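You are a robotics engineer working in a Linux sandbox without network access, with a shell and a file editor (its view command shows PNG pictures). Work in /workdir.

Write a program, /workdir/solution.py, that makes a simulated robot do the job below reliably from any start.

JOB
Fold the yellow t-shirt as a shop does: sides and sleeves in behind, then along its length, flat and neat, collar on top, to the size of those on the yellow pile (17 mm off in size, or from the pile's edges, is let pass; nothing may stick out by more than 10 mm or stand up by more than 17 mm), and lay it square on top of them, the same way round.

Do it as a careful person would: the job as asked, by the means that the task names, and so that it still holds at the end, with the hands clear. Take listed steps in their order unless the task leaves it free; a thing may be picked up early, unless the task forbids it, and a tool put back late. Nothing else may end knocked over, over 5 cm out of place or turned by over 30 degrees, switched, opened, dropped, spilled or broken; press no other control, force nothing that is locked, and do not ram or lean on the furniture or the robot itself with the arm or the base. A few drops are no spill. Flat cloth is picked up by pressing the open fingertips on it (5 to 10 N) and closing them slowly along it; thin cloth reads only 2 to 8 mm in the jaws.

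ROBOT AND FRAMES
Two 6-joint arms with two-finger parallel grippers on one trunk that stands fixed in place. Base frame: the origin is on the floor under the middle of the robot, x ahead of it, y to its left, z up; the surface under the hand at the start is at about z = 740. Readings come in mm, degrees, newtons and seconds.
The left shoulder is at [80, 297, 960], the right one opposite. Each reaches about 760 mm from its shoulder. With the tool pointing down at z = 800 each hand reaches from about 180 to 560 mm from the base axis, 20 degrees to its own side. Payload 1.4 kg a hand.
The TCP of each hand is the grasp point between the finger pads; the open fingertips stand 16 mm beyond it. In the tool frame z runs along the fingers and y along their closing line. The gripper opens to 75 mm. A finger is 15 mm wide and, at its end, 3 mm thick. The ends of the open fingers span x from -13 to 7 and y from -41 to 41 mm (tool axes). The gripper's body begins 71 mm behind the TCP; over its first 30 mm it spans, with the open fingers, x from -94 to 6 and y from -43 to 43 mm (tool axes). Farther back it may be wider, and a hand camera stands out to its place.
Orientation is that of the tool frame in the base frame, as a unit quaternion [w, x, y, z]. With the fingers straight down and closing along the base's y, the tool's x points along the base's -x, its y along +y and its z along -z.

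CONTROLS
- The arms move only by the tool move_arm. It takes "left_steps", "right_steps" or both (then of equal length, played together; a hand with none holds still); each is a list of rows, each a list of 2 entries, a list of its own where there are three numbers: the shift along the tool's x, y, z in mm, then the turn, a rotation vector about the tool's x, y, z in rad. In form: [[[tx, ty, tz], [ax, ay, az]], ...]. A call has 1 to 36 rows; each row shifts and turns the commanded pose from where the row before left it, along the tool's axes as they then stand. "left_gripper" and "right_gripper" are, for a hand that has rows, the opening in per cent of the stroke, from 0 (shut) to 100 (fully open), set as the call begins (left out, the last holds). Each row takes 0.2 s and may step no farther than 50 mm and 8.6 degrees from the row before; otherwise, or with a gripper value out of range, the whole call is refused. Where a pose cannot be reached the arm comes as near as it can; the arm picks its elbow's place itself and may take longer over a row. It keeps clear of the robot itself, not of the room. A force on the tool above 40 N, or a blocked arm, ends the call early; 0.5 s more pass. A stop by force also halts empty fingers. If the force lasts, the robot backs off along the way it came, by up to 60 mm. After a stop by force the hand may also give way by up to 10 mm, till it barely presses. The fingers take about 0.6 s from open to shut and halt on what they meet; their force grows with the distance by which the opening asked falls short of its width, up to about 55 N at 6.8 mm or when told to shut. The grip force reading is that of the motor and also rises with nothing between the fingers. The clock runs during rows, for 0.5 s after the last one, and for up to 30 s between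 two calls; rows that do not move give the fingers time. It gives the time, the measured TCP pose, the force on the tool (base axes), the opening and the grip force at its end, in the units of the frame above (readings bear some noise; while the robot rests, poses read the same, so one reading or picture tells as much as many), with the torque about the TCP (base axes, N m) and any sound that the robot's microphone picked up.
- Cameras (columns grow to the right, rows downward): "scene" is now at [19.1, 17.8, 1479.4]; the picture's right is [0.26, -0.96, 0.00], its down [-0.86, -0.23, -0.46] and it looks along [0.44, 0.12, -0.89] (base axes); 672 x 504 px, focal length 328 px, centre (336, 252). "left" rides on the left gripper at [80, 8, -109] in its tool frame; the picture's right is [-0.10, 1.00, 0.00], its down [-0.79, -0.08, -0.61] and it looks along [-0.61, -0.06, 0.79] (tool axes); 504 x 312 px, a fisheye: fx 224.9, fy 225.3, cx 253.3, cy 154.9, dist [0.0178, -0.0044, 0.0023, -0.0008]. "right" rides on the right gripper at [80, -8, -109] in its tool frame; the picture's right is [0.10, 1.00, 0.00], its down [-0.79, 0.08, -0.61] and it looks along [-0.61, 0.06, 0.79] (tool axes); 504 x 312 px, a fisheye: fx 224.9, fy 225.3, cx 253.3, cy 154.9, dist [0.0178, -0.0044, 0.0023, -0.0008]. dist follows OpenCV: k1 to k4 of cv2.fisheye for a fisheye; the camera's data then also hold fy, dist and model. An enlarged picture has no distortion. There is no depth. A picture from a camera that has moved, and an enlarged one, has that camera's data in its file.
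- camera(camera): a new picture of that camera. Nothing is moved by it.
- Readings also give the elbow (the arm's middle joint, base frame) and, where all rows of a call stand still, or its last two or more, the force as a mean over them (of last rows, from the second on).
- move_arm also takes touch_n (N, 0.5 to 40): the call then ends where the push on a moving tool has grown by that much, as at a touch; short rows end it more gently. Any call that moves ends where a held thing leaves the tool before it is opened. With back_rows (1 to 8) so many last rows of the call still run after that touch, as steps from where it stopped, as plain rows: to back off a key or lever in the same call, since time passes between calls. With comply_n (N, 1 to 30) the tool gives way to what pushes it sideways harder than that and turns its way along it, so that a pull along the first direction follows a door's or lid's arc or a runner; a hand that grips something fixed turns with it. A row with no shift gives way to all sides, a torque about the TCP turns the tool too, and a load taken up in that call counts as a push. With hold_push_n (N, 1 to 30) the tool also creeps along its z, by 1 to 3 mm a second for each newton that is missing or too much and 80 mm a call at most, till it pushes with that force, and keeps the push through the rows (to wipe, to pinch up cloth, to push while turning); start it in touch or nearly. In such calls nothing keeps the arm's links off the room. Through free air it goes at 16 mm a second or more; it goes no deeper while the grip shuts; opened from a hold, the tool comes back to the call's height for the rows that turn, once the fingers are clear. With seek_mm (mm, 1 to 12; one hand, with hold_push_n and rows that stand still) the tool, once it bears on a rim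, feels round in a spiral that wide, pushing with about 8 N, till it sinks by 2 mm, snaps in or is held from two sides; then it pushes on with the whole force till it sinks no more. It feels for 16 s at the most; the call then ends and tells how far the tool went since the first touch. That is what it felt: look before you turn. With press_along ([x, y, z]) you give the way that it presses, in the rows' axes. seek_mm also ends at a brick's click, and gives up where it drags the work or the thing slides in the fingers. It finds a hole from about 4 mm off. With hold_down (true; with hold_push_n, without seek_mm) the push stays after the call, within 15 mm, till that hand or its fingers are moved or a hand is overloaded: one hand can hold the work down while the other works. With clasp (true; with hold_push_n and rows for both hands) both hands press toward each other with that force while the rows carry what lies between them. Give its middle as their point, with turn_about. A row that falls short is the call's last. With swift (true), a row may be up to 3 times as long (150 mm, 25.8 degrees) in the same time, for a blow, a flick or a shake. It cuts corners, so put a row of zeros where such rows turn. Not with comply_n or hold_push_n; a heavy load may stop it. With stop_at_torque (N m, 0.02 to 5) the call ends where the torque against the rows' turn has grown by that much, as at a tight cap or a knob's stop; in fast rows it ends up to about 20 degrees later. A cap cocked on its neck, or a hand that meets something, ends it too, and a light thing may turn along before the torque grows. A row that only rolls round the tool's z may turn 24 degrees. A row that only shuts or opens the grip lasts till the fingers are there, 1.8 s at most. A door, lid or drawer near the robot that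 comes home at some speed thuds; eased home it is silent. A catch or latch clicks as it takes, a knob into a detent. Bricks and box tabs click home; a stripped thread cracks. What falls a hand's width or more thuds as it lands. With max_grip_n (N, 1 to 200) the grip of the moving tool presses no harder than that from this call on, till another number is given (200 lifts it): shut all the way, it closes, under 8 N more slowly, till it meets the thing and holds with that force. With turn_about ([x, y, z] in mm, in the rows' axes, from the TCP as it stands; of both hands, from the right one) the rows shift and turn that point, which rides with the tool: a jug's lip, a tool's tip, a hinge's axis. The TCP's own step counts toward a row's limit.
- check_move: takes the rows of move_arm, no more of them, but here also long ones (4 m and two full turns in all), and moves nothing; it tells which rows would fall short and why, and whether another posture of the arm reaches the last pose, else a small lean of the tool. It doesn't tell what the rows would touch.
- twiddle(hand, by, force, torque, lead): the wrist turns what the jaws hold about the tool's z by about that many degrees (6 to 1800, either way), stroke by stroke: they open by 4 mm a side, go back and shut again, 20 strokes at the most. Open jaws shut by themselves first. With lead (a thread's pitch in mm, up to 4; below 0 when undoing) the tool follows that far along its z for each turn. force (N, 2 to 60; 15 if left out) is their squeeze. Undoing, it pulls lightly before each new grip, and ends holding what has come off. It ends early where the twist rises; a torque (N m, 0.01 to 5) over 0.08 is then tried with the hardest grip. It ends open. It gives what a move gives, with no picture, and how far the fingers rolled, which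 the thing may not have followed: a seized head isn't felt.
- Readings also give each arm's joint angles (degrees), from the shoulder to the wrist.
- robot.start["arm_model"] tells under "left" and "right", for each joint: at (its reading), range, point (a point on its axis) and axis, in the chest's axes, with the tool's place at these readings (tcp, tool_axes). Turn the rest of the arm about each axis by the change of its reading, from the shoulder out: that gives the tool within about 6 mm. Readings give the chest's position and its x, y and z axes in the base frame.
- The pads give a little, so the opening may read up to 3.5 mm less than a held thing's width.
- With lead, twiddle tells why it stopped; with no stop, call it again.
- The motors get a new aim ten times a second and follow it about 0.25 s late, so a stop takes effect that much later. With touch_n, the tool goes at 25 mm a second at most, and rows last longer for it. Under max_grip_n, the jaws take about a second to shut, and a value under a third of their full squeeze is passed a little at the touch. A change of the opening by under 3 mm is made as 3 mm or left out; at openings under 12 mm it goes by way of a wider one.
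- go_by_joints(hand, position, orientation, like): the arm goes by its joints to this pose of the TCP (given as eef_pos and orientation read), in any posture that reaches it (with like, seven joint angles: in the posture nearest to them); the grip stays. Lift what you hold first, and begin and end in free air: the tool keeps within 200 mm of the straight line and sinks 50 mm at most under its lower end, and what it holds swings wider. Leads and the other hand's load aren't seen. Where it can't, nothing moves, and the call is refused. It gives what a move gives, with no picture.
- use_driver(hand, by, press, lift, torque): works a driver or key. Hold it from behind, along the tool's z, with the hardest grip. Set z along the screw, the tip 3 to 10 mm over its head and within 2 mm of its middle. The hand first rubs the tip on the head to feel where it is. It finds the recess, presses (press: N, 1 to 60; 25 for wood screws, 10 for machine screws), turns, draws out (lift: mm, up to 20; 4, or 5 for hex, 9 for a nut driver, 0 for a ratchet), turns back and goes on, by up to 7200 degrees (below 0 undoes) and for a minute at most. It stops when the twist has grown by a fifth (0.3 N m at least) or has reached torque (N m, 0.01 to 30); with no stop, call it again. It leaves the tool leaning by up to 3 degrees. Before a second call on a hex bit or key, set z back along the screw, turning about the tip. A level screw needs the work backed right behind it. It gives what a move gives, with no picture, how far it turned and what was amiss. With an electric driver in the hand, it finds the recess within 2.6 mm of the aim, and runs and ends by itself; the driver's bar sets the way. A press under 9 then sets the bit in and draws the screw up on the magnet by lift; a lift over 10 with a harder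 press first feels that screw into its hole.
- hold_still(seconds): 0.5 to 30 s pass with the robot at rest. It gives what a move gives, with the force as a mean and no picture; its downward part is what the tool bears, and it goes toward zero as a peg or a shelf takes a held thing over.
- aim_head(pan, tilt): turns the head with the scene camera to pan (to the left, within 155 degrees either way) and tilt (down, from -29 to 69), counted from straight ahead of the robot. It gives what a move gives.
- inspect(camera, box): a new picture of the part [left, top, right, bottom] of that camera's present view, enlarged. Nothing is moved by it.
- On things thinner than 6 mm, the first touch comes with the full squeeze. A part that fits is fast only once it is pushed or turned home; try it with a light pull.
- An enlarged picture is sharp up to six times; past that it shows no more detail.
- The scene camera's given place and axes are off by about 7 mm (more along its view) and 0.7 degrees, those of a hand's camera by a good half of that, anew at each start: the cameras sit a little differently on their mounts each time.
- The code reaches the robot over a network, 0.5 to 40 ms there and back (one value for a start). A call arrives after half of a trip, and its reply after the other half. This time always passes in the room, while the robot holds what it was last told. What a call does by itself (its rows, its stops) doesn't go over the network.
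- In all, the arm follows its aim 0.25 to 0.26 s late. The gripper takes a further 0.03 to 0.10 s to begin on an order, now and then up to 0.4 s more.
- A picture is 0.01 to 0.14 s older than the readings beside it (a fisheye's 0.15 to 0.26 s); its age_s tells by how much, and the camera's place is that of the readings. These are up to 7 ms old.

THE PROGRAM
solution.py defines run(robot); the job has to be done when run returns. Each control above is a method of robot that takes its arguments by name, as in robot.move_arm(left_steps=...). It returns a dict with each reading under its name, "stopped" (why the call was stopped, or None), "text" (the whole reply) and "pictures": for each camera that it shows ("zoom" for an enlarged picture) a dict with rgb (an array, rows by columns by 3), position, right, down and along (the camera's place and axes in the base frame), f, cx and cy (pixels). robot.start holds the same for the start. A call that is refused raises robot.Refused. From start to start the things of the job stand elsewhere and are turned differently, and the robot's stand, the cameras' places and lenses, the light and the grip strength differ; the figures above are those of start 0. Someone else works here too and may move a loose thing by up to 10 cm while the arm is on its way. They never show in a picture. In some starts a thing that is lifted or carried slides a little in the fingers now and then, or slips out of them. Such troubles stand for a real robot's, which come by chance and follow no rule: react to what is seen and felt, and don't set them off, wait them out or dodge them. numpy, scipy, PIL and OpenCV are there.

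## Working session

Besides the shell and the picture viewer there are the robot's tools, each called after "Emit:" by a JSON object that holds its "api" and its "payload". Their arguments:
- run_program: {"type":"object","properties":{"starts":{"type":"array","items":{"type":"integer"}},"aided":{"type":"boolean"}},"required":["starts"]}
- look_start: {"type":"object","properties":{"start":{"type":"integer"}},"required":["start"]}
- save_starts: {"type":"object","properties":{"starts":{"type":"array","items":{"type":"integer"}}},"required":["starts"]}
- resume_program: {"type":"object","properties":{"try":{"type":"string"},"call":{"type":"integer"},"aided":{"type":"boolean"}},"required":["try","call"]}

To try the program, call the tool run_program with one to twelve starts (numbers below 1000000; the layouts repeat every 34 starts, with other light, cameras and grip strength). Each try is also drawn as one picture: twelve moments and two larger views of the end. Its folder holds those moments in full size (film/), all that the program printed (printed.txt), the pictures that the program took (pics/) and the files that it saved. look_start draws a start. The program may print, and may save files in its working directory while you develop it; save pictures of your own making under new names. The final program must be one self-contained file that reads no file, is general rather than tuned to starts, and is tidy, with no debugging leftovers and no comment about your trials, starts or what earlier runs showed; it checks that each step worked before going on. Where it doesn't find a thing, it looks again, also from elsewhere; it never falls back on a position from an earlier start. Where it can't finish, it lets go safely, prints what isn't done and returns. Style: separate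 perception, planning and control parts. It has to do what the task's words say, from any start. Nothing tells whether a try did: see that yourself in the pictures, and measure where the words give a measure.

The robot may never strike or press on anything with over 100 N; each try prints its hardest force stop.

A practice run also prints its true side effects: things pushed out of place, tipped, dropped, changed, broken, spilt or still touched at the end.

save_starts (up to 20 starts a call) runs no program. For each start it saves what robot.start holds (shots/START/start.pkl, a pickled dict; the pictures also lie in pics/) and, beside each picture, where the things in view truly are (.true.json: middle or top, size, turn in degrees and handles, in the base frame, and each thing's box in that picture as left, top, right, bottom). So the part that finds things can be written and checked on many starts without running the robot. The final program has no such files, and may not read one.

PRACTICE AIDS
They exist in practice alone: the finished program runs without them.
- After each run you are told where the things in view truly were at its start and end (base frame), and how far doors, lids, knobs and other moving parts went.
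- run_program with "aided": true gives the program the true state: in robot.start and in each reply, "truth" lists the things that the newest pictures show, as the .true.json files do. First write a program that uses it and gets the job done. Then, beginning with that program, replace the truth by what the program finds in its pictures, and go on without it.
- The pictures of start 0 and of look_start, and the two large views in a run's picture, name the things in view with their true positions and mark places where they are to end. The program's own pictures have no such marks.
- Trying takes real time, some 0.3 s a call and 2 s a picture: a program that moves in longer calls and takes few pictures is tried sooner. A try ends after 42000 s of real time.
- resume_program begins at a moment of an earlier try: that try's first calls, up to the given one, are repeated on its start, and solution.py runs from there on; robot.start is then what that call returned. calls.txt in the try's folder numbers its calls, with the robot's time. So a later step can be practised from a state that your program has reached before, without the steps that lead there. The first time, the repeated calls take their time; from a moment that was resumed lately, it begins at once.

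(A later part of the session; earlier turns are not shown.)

```bash
cd /workdir/dev; cat tops.py zs.py; python tops.py 022 5,6,7 230; cat job5.py | head -30
```

```text
import sys,glob,os,numpy as np,cv2
from viz import sheet
from PIL import Image
# tops.py RUN names(comma) width [starts]
runs=sorted(glob.glob(f'/workdir/runs/{sys.argv[1]}_start*'),key=lambda p:int(p.split('start')[-1].split('_')[0]))
if len(sys.argv)>4: runs=[r for r in runs if r.split('start')[-1] in sys.argv[4].split(',')]
names=sys.argv[2].split(','); w=int(sys.argv[3]); ims=[]
runs=[r for r in runs if any(os.path.exists(f'{r}/top_{n}.png') for n in names)]
for r in runs:
    for n in names:
        f=f'{r}/top_{n}.png'
        i=np.array(Image.open(f).convert('RGB')) if os.path.exists(f) else np.zeros((560,560,3),np.uint8)
        i=cv2.resize(i,(w,int(w*i.shape[0]/i.shape[1])),interpolation=cv2.INTER_AREA); cv2.putText(i,r.split('start')[-1]+':'+n,(3,14),0,.5,(255,255,255),2); cv2.putText(i,r.split('start')[-1]+':'+n,(3,14),0,.5,(0,0,0),1); ims.append(i)
cols=max(1,1700//w//len(names))*len(names)
sheet(ims,'/tmp/a.png',cols)
import sys,glob,numpy as np,cv2
from viz import sheet
from PIL import Image
# zs.py RUN starts indices width cols [pattern]
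ims=[];w=int(sys.argv[4]);pat=sys.argv[6] if len(sys.argv)>6 else 'pics/*zoom.png'
for s in sys.argv[2].split(','):
    fs=sorted(glob.glob(f'/workdir/runs/{sys.argv[1]}_start{s}*/{pat}'))
    for k in sys.argv[3].split(','):
        i=np.array(Image.open(fs[int(k)]).convert('RGB')); i=cv2.resize(i,(w,w*i.shape[0]//i.shape[1]),interpolation=cv2.INTER_AREA)
        cv2.putText(i,f'{s}:{k}',(3,14),0,.5,(255,255,255),2); cv2.putText(i,f'{s}:{k}',(3,14),0,.5,(0,0,0),1); ims.append(i)
sheet(ims,'/tmp/a.png',int(sys.argv[5]))

SIDE = {"left": 1, "right": -1}
class Job5(Job):
    def fold_over(self, shape, line, field, high, opening=42, inside=28):
        """line: two points on the fold line"""
        m = self.m; F = shape.frame
        L = Frame(line[0], bearing(line[1] - line[0]))
        rim = {"left": (16, -164.5), "right": (322, -251)}
        held = {h: L.local(shape.at(*rim[h]) + F.v * inside) for h in HANDS}
        g = {h: Goal(above(L.at(held[h][0], held[h][1] - opening / 2), 2), F.angle + 180, 8) for h in HANDS}
        self.pinch(g, field, opening)
        note(f"  held {held} got { {h: L.local(m.arms[h].tip[:2]) for h in g} }")
        ends = {"left": 24, "right": high}
        def arc(share):
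            goals = {}
            for h in HANDS:
                r = -held[h][1]; a = share * (np.pi - np.arcsin((ends[h] - 18) / r))
                z = ends[h] if share == 1 else max(8 + 10 * share + (0.8 + 0.2 * share ** 3) * r * np.sin(a), ends[h] + 5 if share > 0.5 else 0)
                goals[h] = replace(g[h], tip=above(L.at(held[h][0], -r * np.cos(a) - 3 * share - opening / 2 * (1 - share) ** 3), z), slack=.4)
            return goals
        m.glide([arc(s) for s in (0.14, 0.32, 0.52, 0.72, 0.88, 1)], step=22)
        state(m, "laid")
        m._call({h: [[[0, 0, 0], [0, 0, 0]]] for h in HANDS}, None, left_gripper=66, right_gripper=90)
        m.glide([{h: m.arms[h].goal.but(np.r_[F.v * 12, 50], slack=0.5) for h in HANDS}], step=20)
    def turn_strip(self, S, T, field):
        m = self.m
        frames = [between(S, T, s, s) for s in np.linspace(0, 1, 7)]
        def way(heading, uv, lean):
            return [Goal(above(F.at(*uv), 12 if i else 2), heading + F.angle - S.angle, lean, slack=0.6 if i else 0) for i, F in enumerate(frames)]
        chosen = {"left": way(wrap(S.angle + 100), (105, 0), 8), "right": way(wrap(S.angle + 180), (396, 0), 8)}
```

View /tmp/a.png

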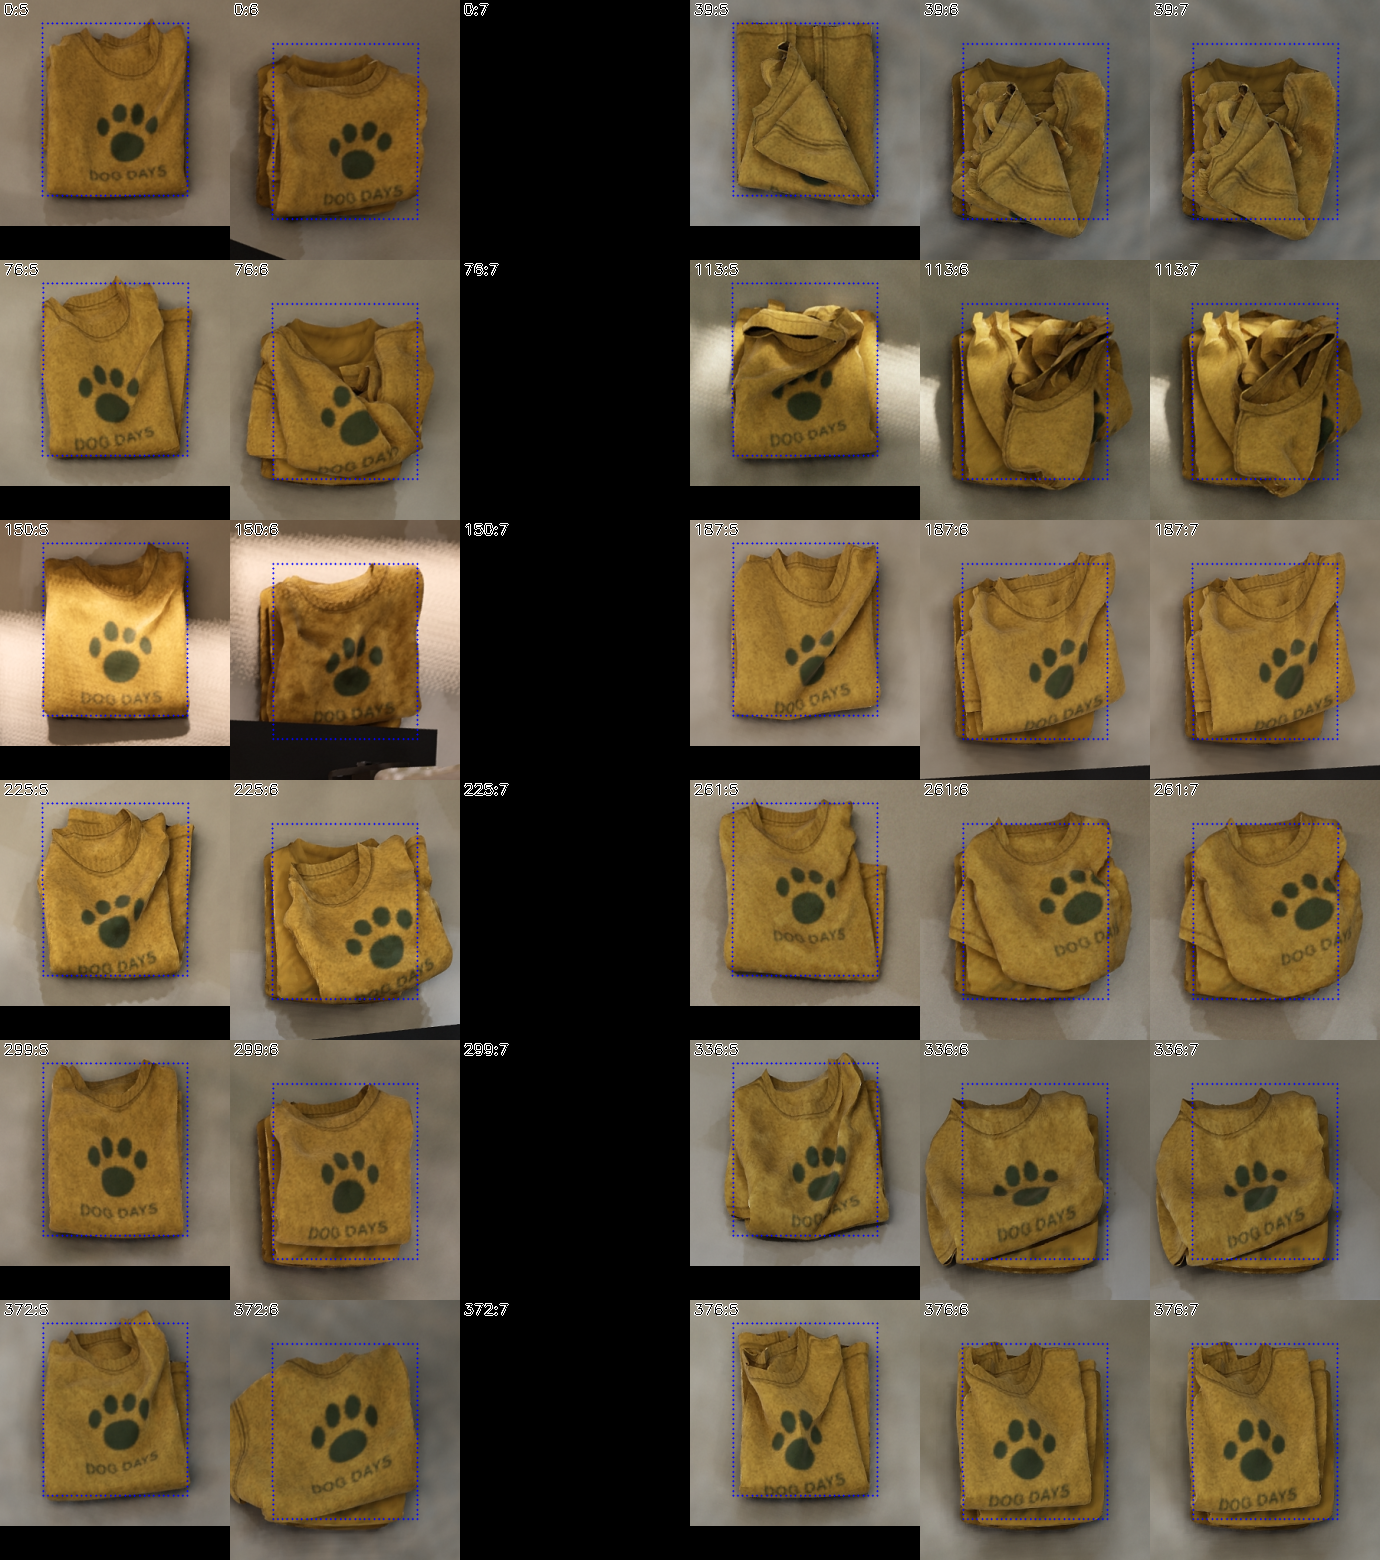

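```bash
cd /workdir/dev; ls ../runs/022_start299/pics | tr '\n' ' '; echo; ls ../runs/022_start376/pics | grep zoom | tr '\n' ' '; sed -n '/^4:/,/^5:/p' ../runs/022_start299/log.txt | cut -c1-250;  sed -n '/^4:/,/^5:/p' ../runs/022_start0/log.txt | cut -c1-250; sed -n '/^4:/,/^5:/p' ../runs/022_start150/log.txt | cut -c1-250
```

```text
000_left.json 000_left.png 000_right.json 000_right.png 000_scene.json 000_scene.png 003_scene.json 003_scene.png 005_zoom.json 005_zoom.png 008_left.json 008_left.png 009_right.json 009_right.png 021_zoom.json 021_zoom.png 024_left.json 024_left.png 025_right.json 025_right.png 032_zoom.json 032_zoom.png 039_zoom.json 039_zoom.png 042_left.json 042_left.png 043_right.json 043_right.png 056_zoom.json 056_zoom.png 059_left.json 059_left.png 060_right.json 060_right.png 077_zoom.json 077_zoom.png 080_left.json 080_left.png 081_right.json 081_right.png 086_zoom.json 086_zoom.png 088_zoom.json 088_zoom.png 093_zoom.json 093_zoom.png 095_zoom.json 095_zoom.png 098_zoom.json 098_zoom.png 104_zoom.json 104_zoom.png 106_zoom.json 106_zoom.png 116_zoom.json 116_zoom.png 118_left.json 118_left.png 119_right.json 119_right.png 122_left.json 122_left.png 123_right.json 123_right.png 130_zoom.json 130_zoom.png 131_zoom.json 131_zoom.png 133_zoom.json 133_zoom.png 134_zoom.json 134_zoom.png 137_zoom.json 137_zoom.png 139_zoom.json 139_zoom.png 141_zoom.json 141_zoom.png 146_zoom.json 146_zoom.png 
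006_zoom.json 006_zoom.png 022_zoom.json 022_zoom.png 033_zoom.json 033_zoom.png 040_zoom.json 040_zoom.png 063_zoom.json 063_zoom.png 088_zoom.json 088_zoom.png 097_zoom.json 097_zoom.png 100_zoom.json 100_zoom.png 106_zoom.json 106_zoom.png 109_zoom.json 109_zoom.png 111_zoom.json 111_zoom.png 117_zoom.json 117_zoom.png 120_zoom.json 120_zoom.png 127_zoom.json 127_zoom.png 129_zoom.json 129_zoom.png 131_zoom.json 131_zoom.png 133_zoom.json 133_zoom.png 138_zoom.json 138_zoom.png 148_zoom.json 148_zoom.png 4: at [710.6  70.9] -173.1 shift [-0.5  1.8] -2.1 left [79. 83. 84. 84. 85. 85. 84. 82. 83. 81.] right [-79. -77. -83. -85. -86. -85. -85. -84. -82. -79.] end 439 [306. 424. 435. 428. 430. 429. 432. 437. 431. 418.]
  left sees: change [-2.5  7.8 -6.3] [1.8 1.2 0.8] share 0.68 n 224 surprise 11
  right sees: change [-7.1 -0.2 -3.8] [-0.8  1.1  0.3] share 0.60 n 335 surprise 9
[press 7] t=127.3 real=2801 gap=66
    r tip=[314. -43. 740.] e=[ 3.8 -0.3  4. ] h/l/t=97/26/-5 F=[0.7 2.5 8.2] o=40.8
  right touch: off -4.0 sd 2.7
  landed {'right': (array([ 4.6, -1. , -2.7]), 4.3, np.float64(10.1))}
[press 2] t=132.5 real=3108 gap=40
    l tip=[282.8  87.4 740.1] e=[-3.2  4.1 -0.9] h/l/t=-84/35/4 F=[-0.1  2.5 14.1] o=54.0
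  left touch: off -3.9 sd 2.7
  landed {'left': (array([ 2.1,  5.5, -1.7]), 4.2, np.float64(9.9))}
  corners {'left': (435.0, -63.0), 'right': (420.0, 65.0)} got {'left': array([417.2, -68.2]), 'right': array([406.4,  66.8])}
[towed] t=138.2 real=3466 gap=44
    l tip=[213.7  78.  927.4] e=[ 0.6 -0.5  2.4] h/l/t=-83/37/4 F=[ 1.8 -1.  -2.7] o=4.0
    r tip=[231.6 -57.8 925.2] e=[-0.7 -1.7  0.2] h/l/t=97/26/-4 F=[1.6 1.7 1.2] o=4.2
  TRUTH top 954 own [[493, 59, 759], [491, 43, 747], [221, 79, 896], [273, 44, 838]] neck [205, 17, 931] corners [[207, 95, 922], [209, -56, 925], [509, -30, 753], [487, 126, 742]]
  hem at 20.0 sides [np.float64(83.0), np.float64(-78.0)]
[laid] t=142.0 real=3681 gap=42
    l tip=[453.2 105.7 786.2] e=[ 2.5 -1.4 -1.8] h/l/t=-84/36/1 F=[-3.6  0.3  0.6] o=4.0
    r tip=[468.5 -25.6 784.1] e=[-1.4  2.  -3.9] h/l/t=98/26/-0 F=[-4.2 -1.5  0.5] o=4.2
  TRUTH top 785 own [[492, 59, 757], [491, 42, 746], [442, 107, 773], [422, 102, 751]] neck [514, 67, 742] corners [[304, 107, 761], [327, -65, 752], [538, -15, 751], [500, 126, 766]]
  SLAB [406, -446, 771] 0 tilt 0
  SLAB [416, -443, 750] -2 tilt 0
5: at [306.8  17.9] 9.5 shift [21.4 -4.4] 2.6 left [83. 85. 86. 86. 87. 86. 86. 86. 83.] right [-87. -86. -85. -85. -86. -86. -86. -85. -85.] end 226 [186. 221. 224. 224. 211. 205. 201. 200. 216. 222.]
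4: at [704.7 101.3] -167.5 shift [  0.5 -29.1] 3.5 left [79. 84. 85. 87. 88. 87. 85. 85. 86. 80.] right [-54. -80. -80. -86. -88. -88. -86. -86. -85. -82.] end 418 [380. 401. 417. 412. 411. 409. 409. 413. 417. 403.]
  left sees: change [-6.8 -0.2 -6.5] [ 1.8  1.2 -0.7] share 0.85 n 498 surprise 19
  right sees: change [-6.8 -7.6 -7.4] [-1.5  0.7 -0.2] share 0.67 n 210 surprise 12
[press 12] t=132.3 real=2998 gap=77
    r tip=[337.5 -49.4 734. ] e=[1.5 1.7 3. ] h/l/t=102/25/-4 F=[ 0.9 -0.6  8.6] o=41.2
  right touch: off -10.0 sd 2.8
  landed {'right': (array([ 6. ,  0.8, -6.7]), 3.6, np.float64(9.8))}
[press 2] t=138.0 real=3326 gap=66
    l tip=[305.6  88.2 734.7] e=[-7.9  3.4 -6.3] h/l/t=-78/40/6 F=[-3.4  9.  28.2] o=54.1
  left touch: off -9.3 sd 2.7
  STOP stopped in row 1 (left hand): the force on the tool passed its limit at 40 N (the readings are from after the stop); the commanded pose is now the measured one
  landed {'left': (array([-17.8,  -1.7,  -6.6]), 1.5, np.float64(1.4))}
  corners {'left': (400.5, -68.5), 'right': (402.0, 69.0)} got {'left': array([403.2, -70.6]), 'right': array([385.6,  67.8])}
[towed] t=143.1 real=3630 gap=61
    l tip=[217.1  69.  924.2] e=[-3.6  0.6 -0.8] h/l/t=-77/35/2 F=[ 1.7 -0.9  0.4] o=0.8
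    r tip=[237.3 -78.1 923.6] e=[-1.7 -1.4 -1.4] h/l/t=102/25/-3 F=[2.3 0.8 0.7] o=3.4
  TRUTH top 956 own [[502, 85, 751], [515, 31, 757], [237, 59, 889], [290, -6, 843]] neck [202, -17, 928] corners [[185, 34, 943], [252, -94, 935], [530, -39, 752], [493, 137, 744]]
  SLAB [367, -370, 771] 20 tilt 0
  SLAB [375, -361, 750] 18 tilt 0
  hem at -6.0 sides [np.float64(101.0), np.float64(-75.0)]
[laid] t=147.1 real=3777 gap=65
    l tip=[465.6 112.8 778. ] e=[ -5.9   2.3 -10. ] h/l/t=-78/35/-1 F=[-4.2 -0.3  0.9] o=0.8
    r tip=[488.5 -33.3 783.4] e=[-1.3  1.1 -4.6] h/l/t=103/26/-0 F=[-6.1 -2.2 -0.3] o=3.4
  TRUTH top 785 own [[500, 85, 750], [513, 36, 749], [450, 90, 766], [364, 117, 758]] neck [535, 48, 744] corners [[306, 95, 764], [348, -82, 753], [549, -32, 770], [492, 137, 742]]
  SLAB [367, -370, 771] 20 tilt 0
  SLAB [375, -361, 750] 18 tilt 0
5: at [315.    5.7] 11.1 shift [2. 4.] -1.4 left [88. 88. 88. 94. 92. 92. 88. 88. 89.] right [-94. -90. -90. -89. -88. -89. -89. -88. -90.] end 224 [220. 213. 223. 218. 206. 205. 204. 211. 210. 206.]
4: at [710.4  68.7] -173.8 shift [0.  3.9] -2.8 left [84. 87. 88. 90. 88. 89. 91. 90. 93. 92.] right [-84. -83. -86. -90. -93. -93. -92. -91. -89. -85.] end 434 [393. 421. 434. 426. 423. 422. 424. 426. 434. 423.]
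  left sees: change [-11.6   2.   -6.3] [ 1.   1.5 -0.8] share 0.65 n 174 surprise 14
  right sees: change [-8.9 -6.1 -7.2] [-1.3  1.2  0.1] share 0.62 n 234 surprise 11
[press 7] t=125.3 real=2744 gap=60
    r tip=[308.7 -49.8 738.4] e=[-1.4  2.6  2.4] h/l/t=96/26/-4 F=[-0.6 -0.2 11.4] o=41.1
  right touch: off -5.6 sd 2.8
  landed {'right': (array([ 3.9,  3.4, -2.5]), 3.2, np.float64(8.5))}
[press 2] t=131.0 real=3046 gap=35
    l tip=[296.7  94.6 742. ] e=[-2.6  1.2  1. ] h/l/t=-84/36/4 F=[-0.7 -1.  11.7] o=53.6
  left touch: off -2.0 sd 2.7
  landed {'left': (array([ 1.6,  2.8, -0.9]), 3.2, np.float64(9.4))}
  corners {'left': (421.0, -69.0), 'right': (420.0, 77.0)} got {'left': array([404.1, -71.6]), 'right': array([407.1,  74.3])}
[towed] t=136.7 real=3360 gap=47
    l tip=[218.2  87.7 926.2] e=[-1.8 -1.   1.2] h/l/t=-84/37/4 F=[2.  0.2 0.2] o=3.2
    r tip=[225.5 -66.  926. ] e=[-0.2 -0.4  1. ] h/l/t=96/26/-4 F=[ 1.6  1.6 -0.7] o=3.1
  TRUTH top 946 own [[499, 71, 766], [501, 25, 757], [226, 71, 883], [271, -13, 855]] neck [211, 8, 936] corners [[210, 103, 921], [222, -79, 922], [513, -45, 751], [502, 125, 749]]
  SLAB [275, -351, 771] 3 tilt 0
  SLAB [286, -346, 750] 0 tilt 0
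  hem at -1.0 sides [np.float64(89.0), np.float64(-76.0)]
[laid] t=140.3 real=3541 gap=45
    l tip=[472.5 108.7 801.7] e=[ 1.1 -0.9 -4.3] h/l/t=-84/36/0 F=[-3.   0.1 -0.3] o=3.2
    r tip=[477.1 -42.1 802.9] e=[-0.1  2.6 -3.1] h/l/t=97/26/-0 F=[-4.1 -1.8 -1. ] o=3.1
  TRUTH top 777 own [[499, 77, 760], [500, 28, 755], [419, 70, 759], [424, 63, 752]] neck [517, 38, 745] corners [[316, 121, 767], [320, -62, 755], [526, -49, 761], [506, 126, 759]]
  SLAB [275, -351, 771] 3 tilt 0
  SLAB [286, -346, 750] 0 tilt 0
5: at [320.5  24.5] 2.9 shift [17.   4.8] -3.3 left [95. 94. 93. 92. 91. 91. 90. 89. 90.] right [-94. -93. -92. -92. -91. -91. -90. -90. -89.] end 219 [211. 212. 219. 206. 198. 194. 195. 196. 205. 201.]
```

```bash
cd /workdir/dev; python zs.py 022 299 5,6,7,8,9,10,11,14,15,16,17,18,19,20,21 400 4
```

```text
(no output)
```

View /tmp/a.png

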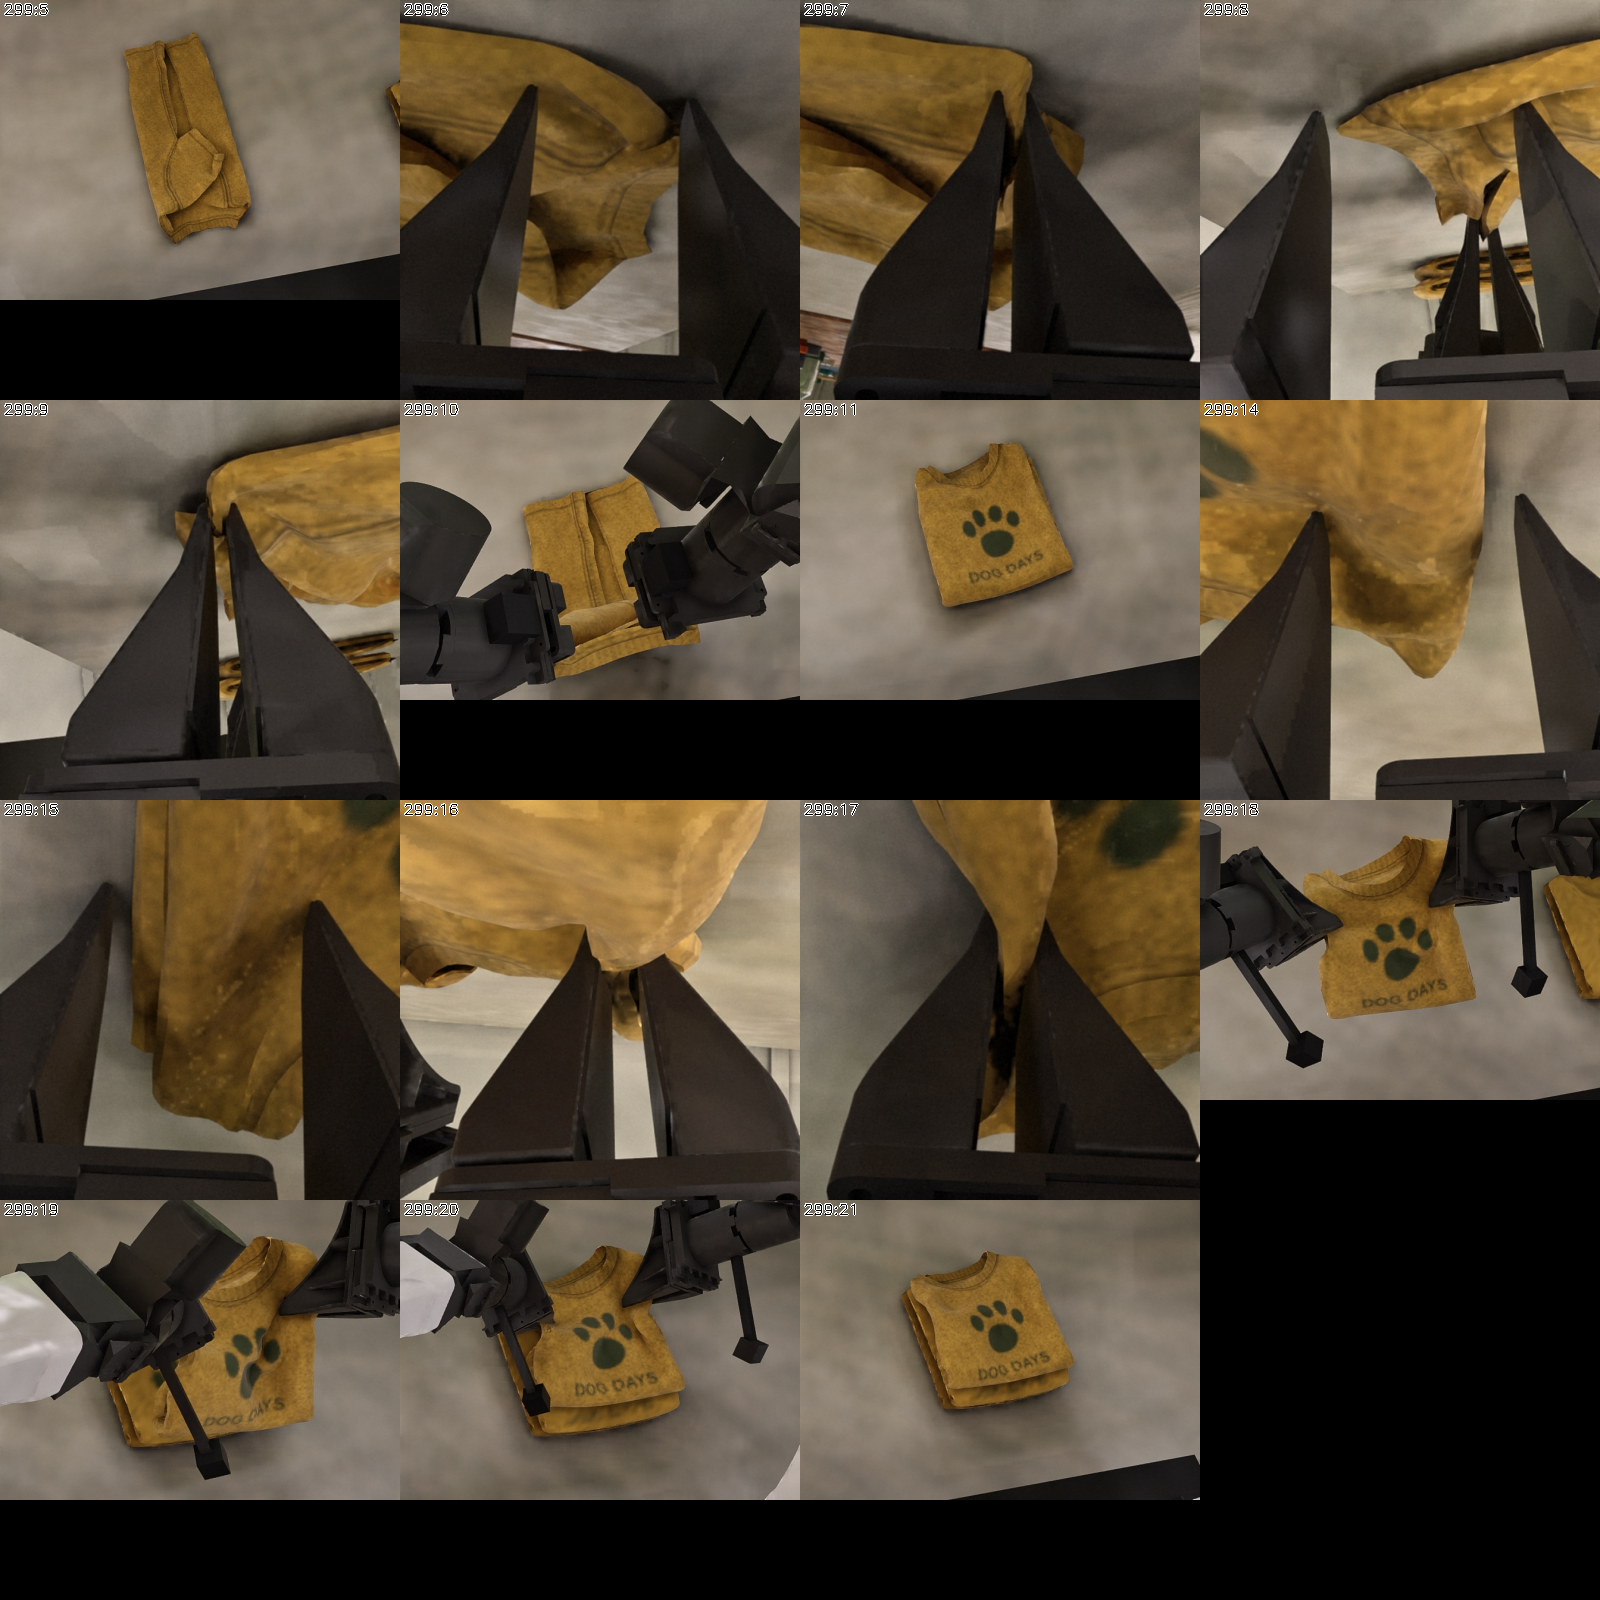

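```bash
cd /workdir/dev; python zs.py 022 376,336,372 -7,-6,-5,-4,-3,-2 280 6; ls ../runs/022_start376/ ../runs/022_start376/film
```

```text
../runs/022_start376/:
calls.txt
film
film.png
log.txt
pics
printed.txt
solution.py
top_0.png
top_1.png
top_2.png
top_3.png
top_4.png
top_5.png
top_6.png
top_7.png
top_t.png

../runs/022_start376/film:
00_0s.png
01_15s.png
02_26s.png
03_45s.png
04_62s.png
05_82s.png
06_99s.png
07_118s.png
08_138s.png
09_162s.png
10_180s.png
11_207s.png
```

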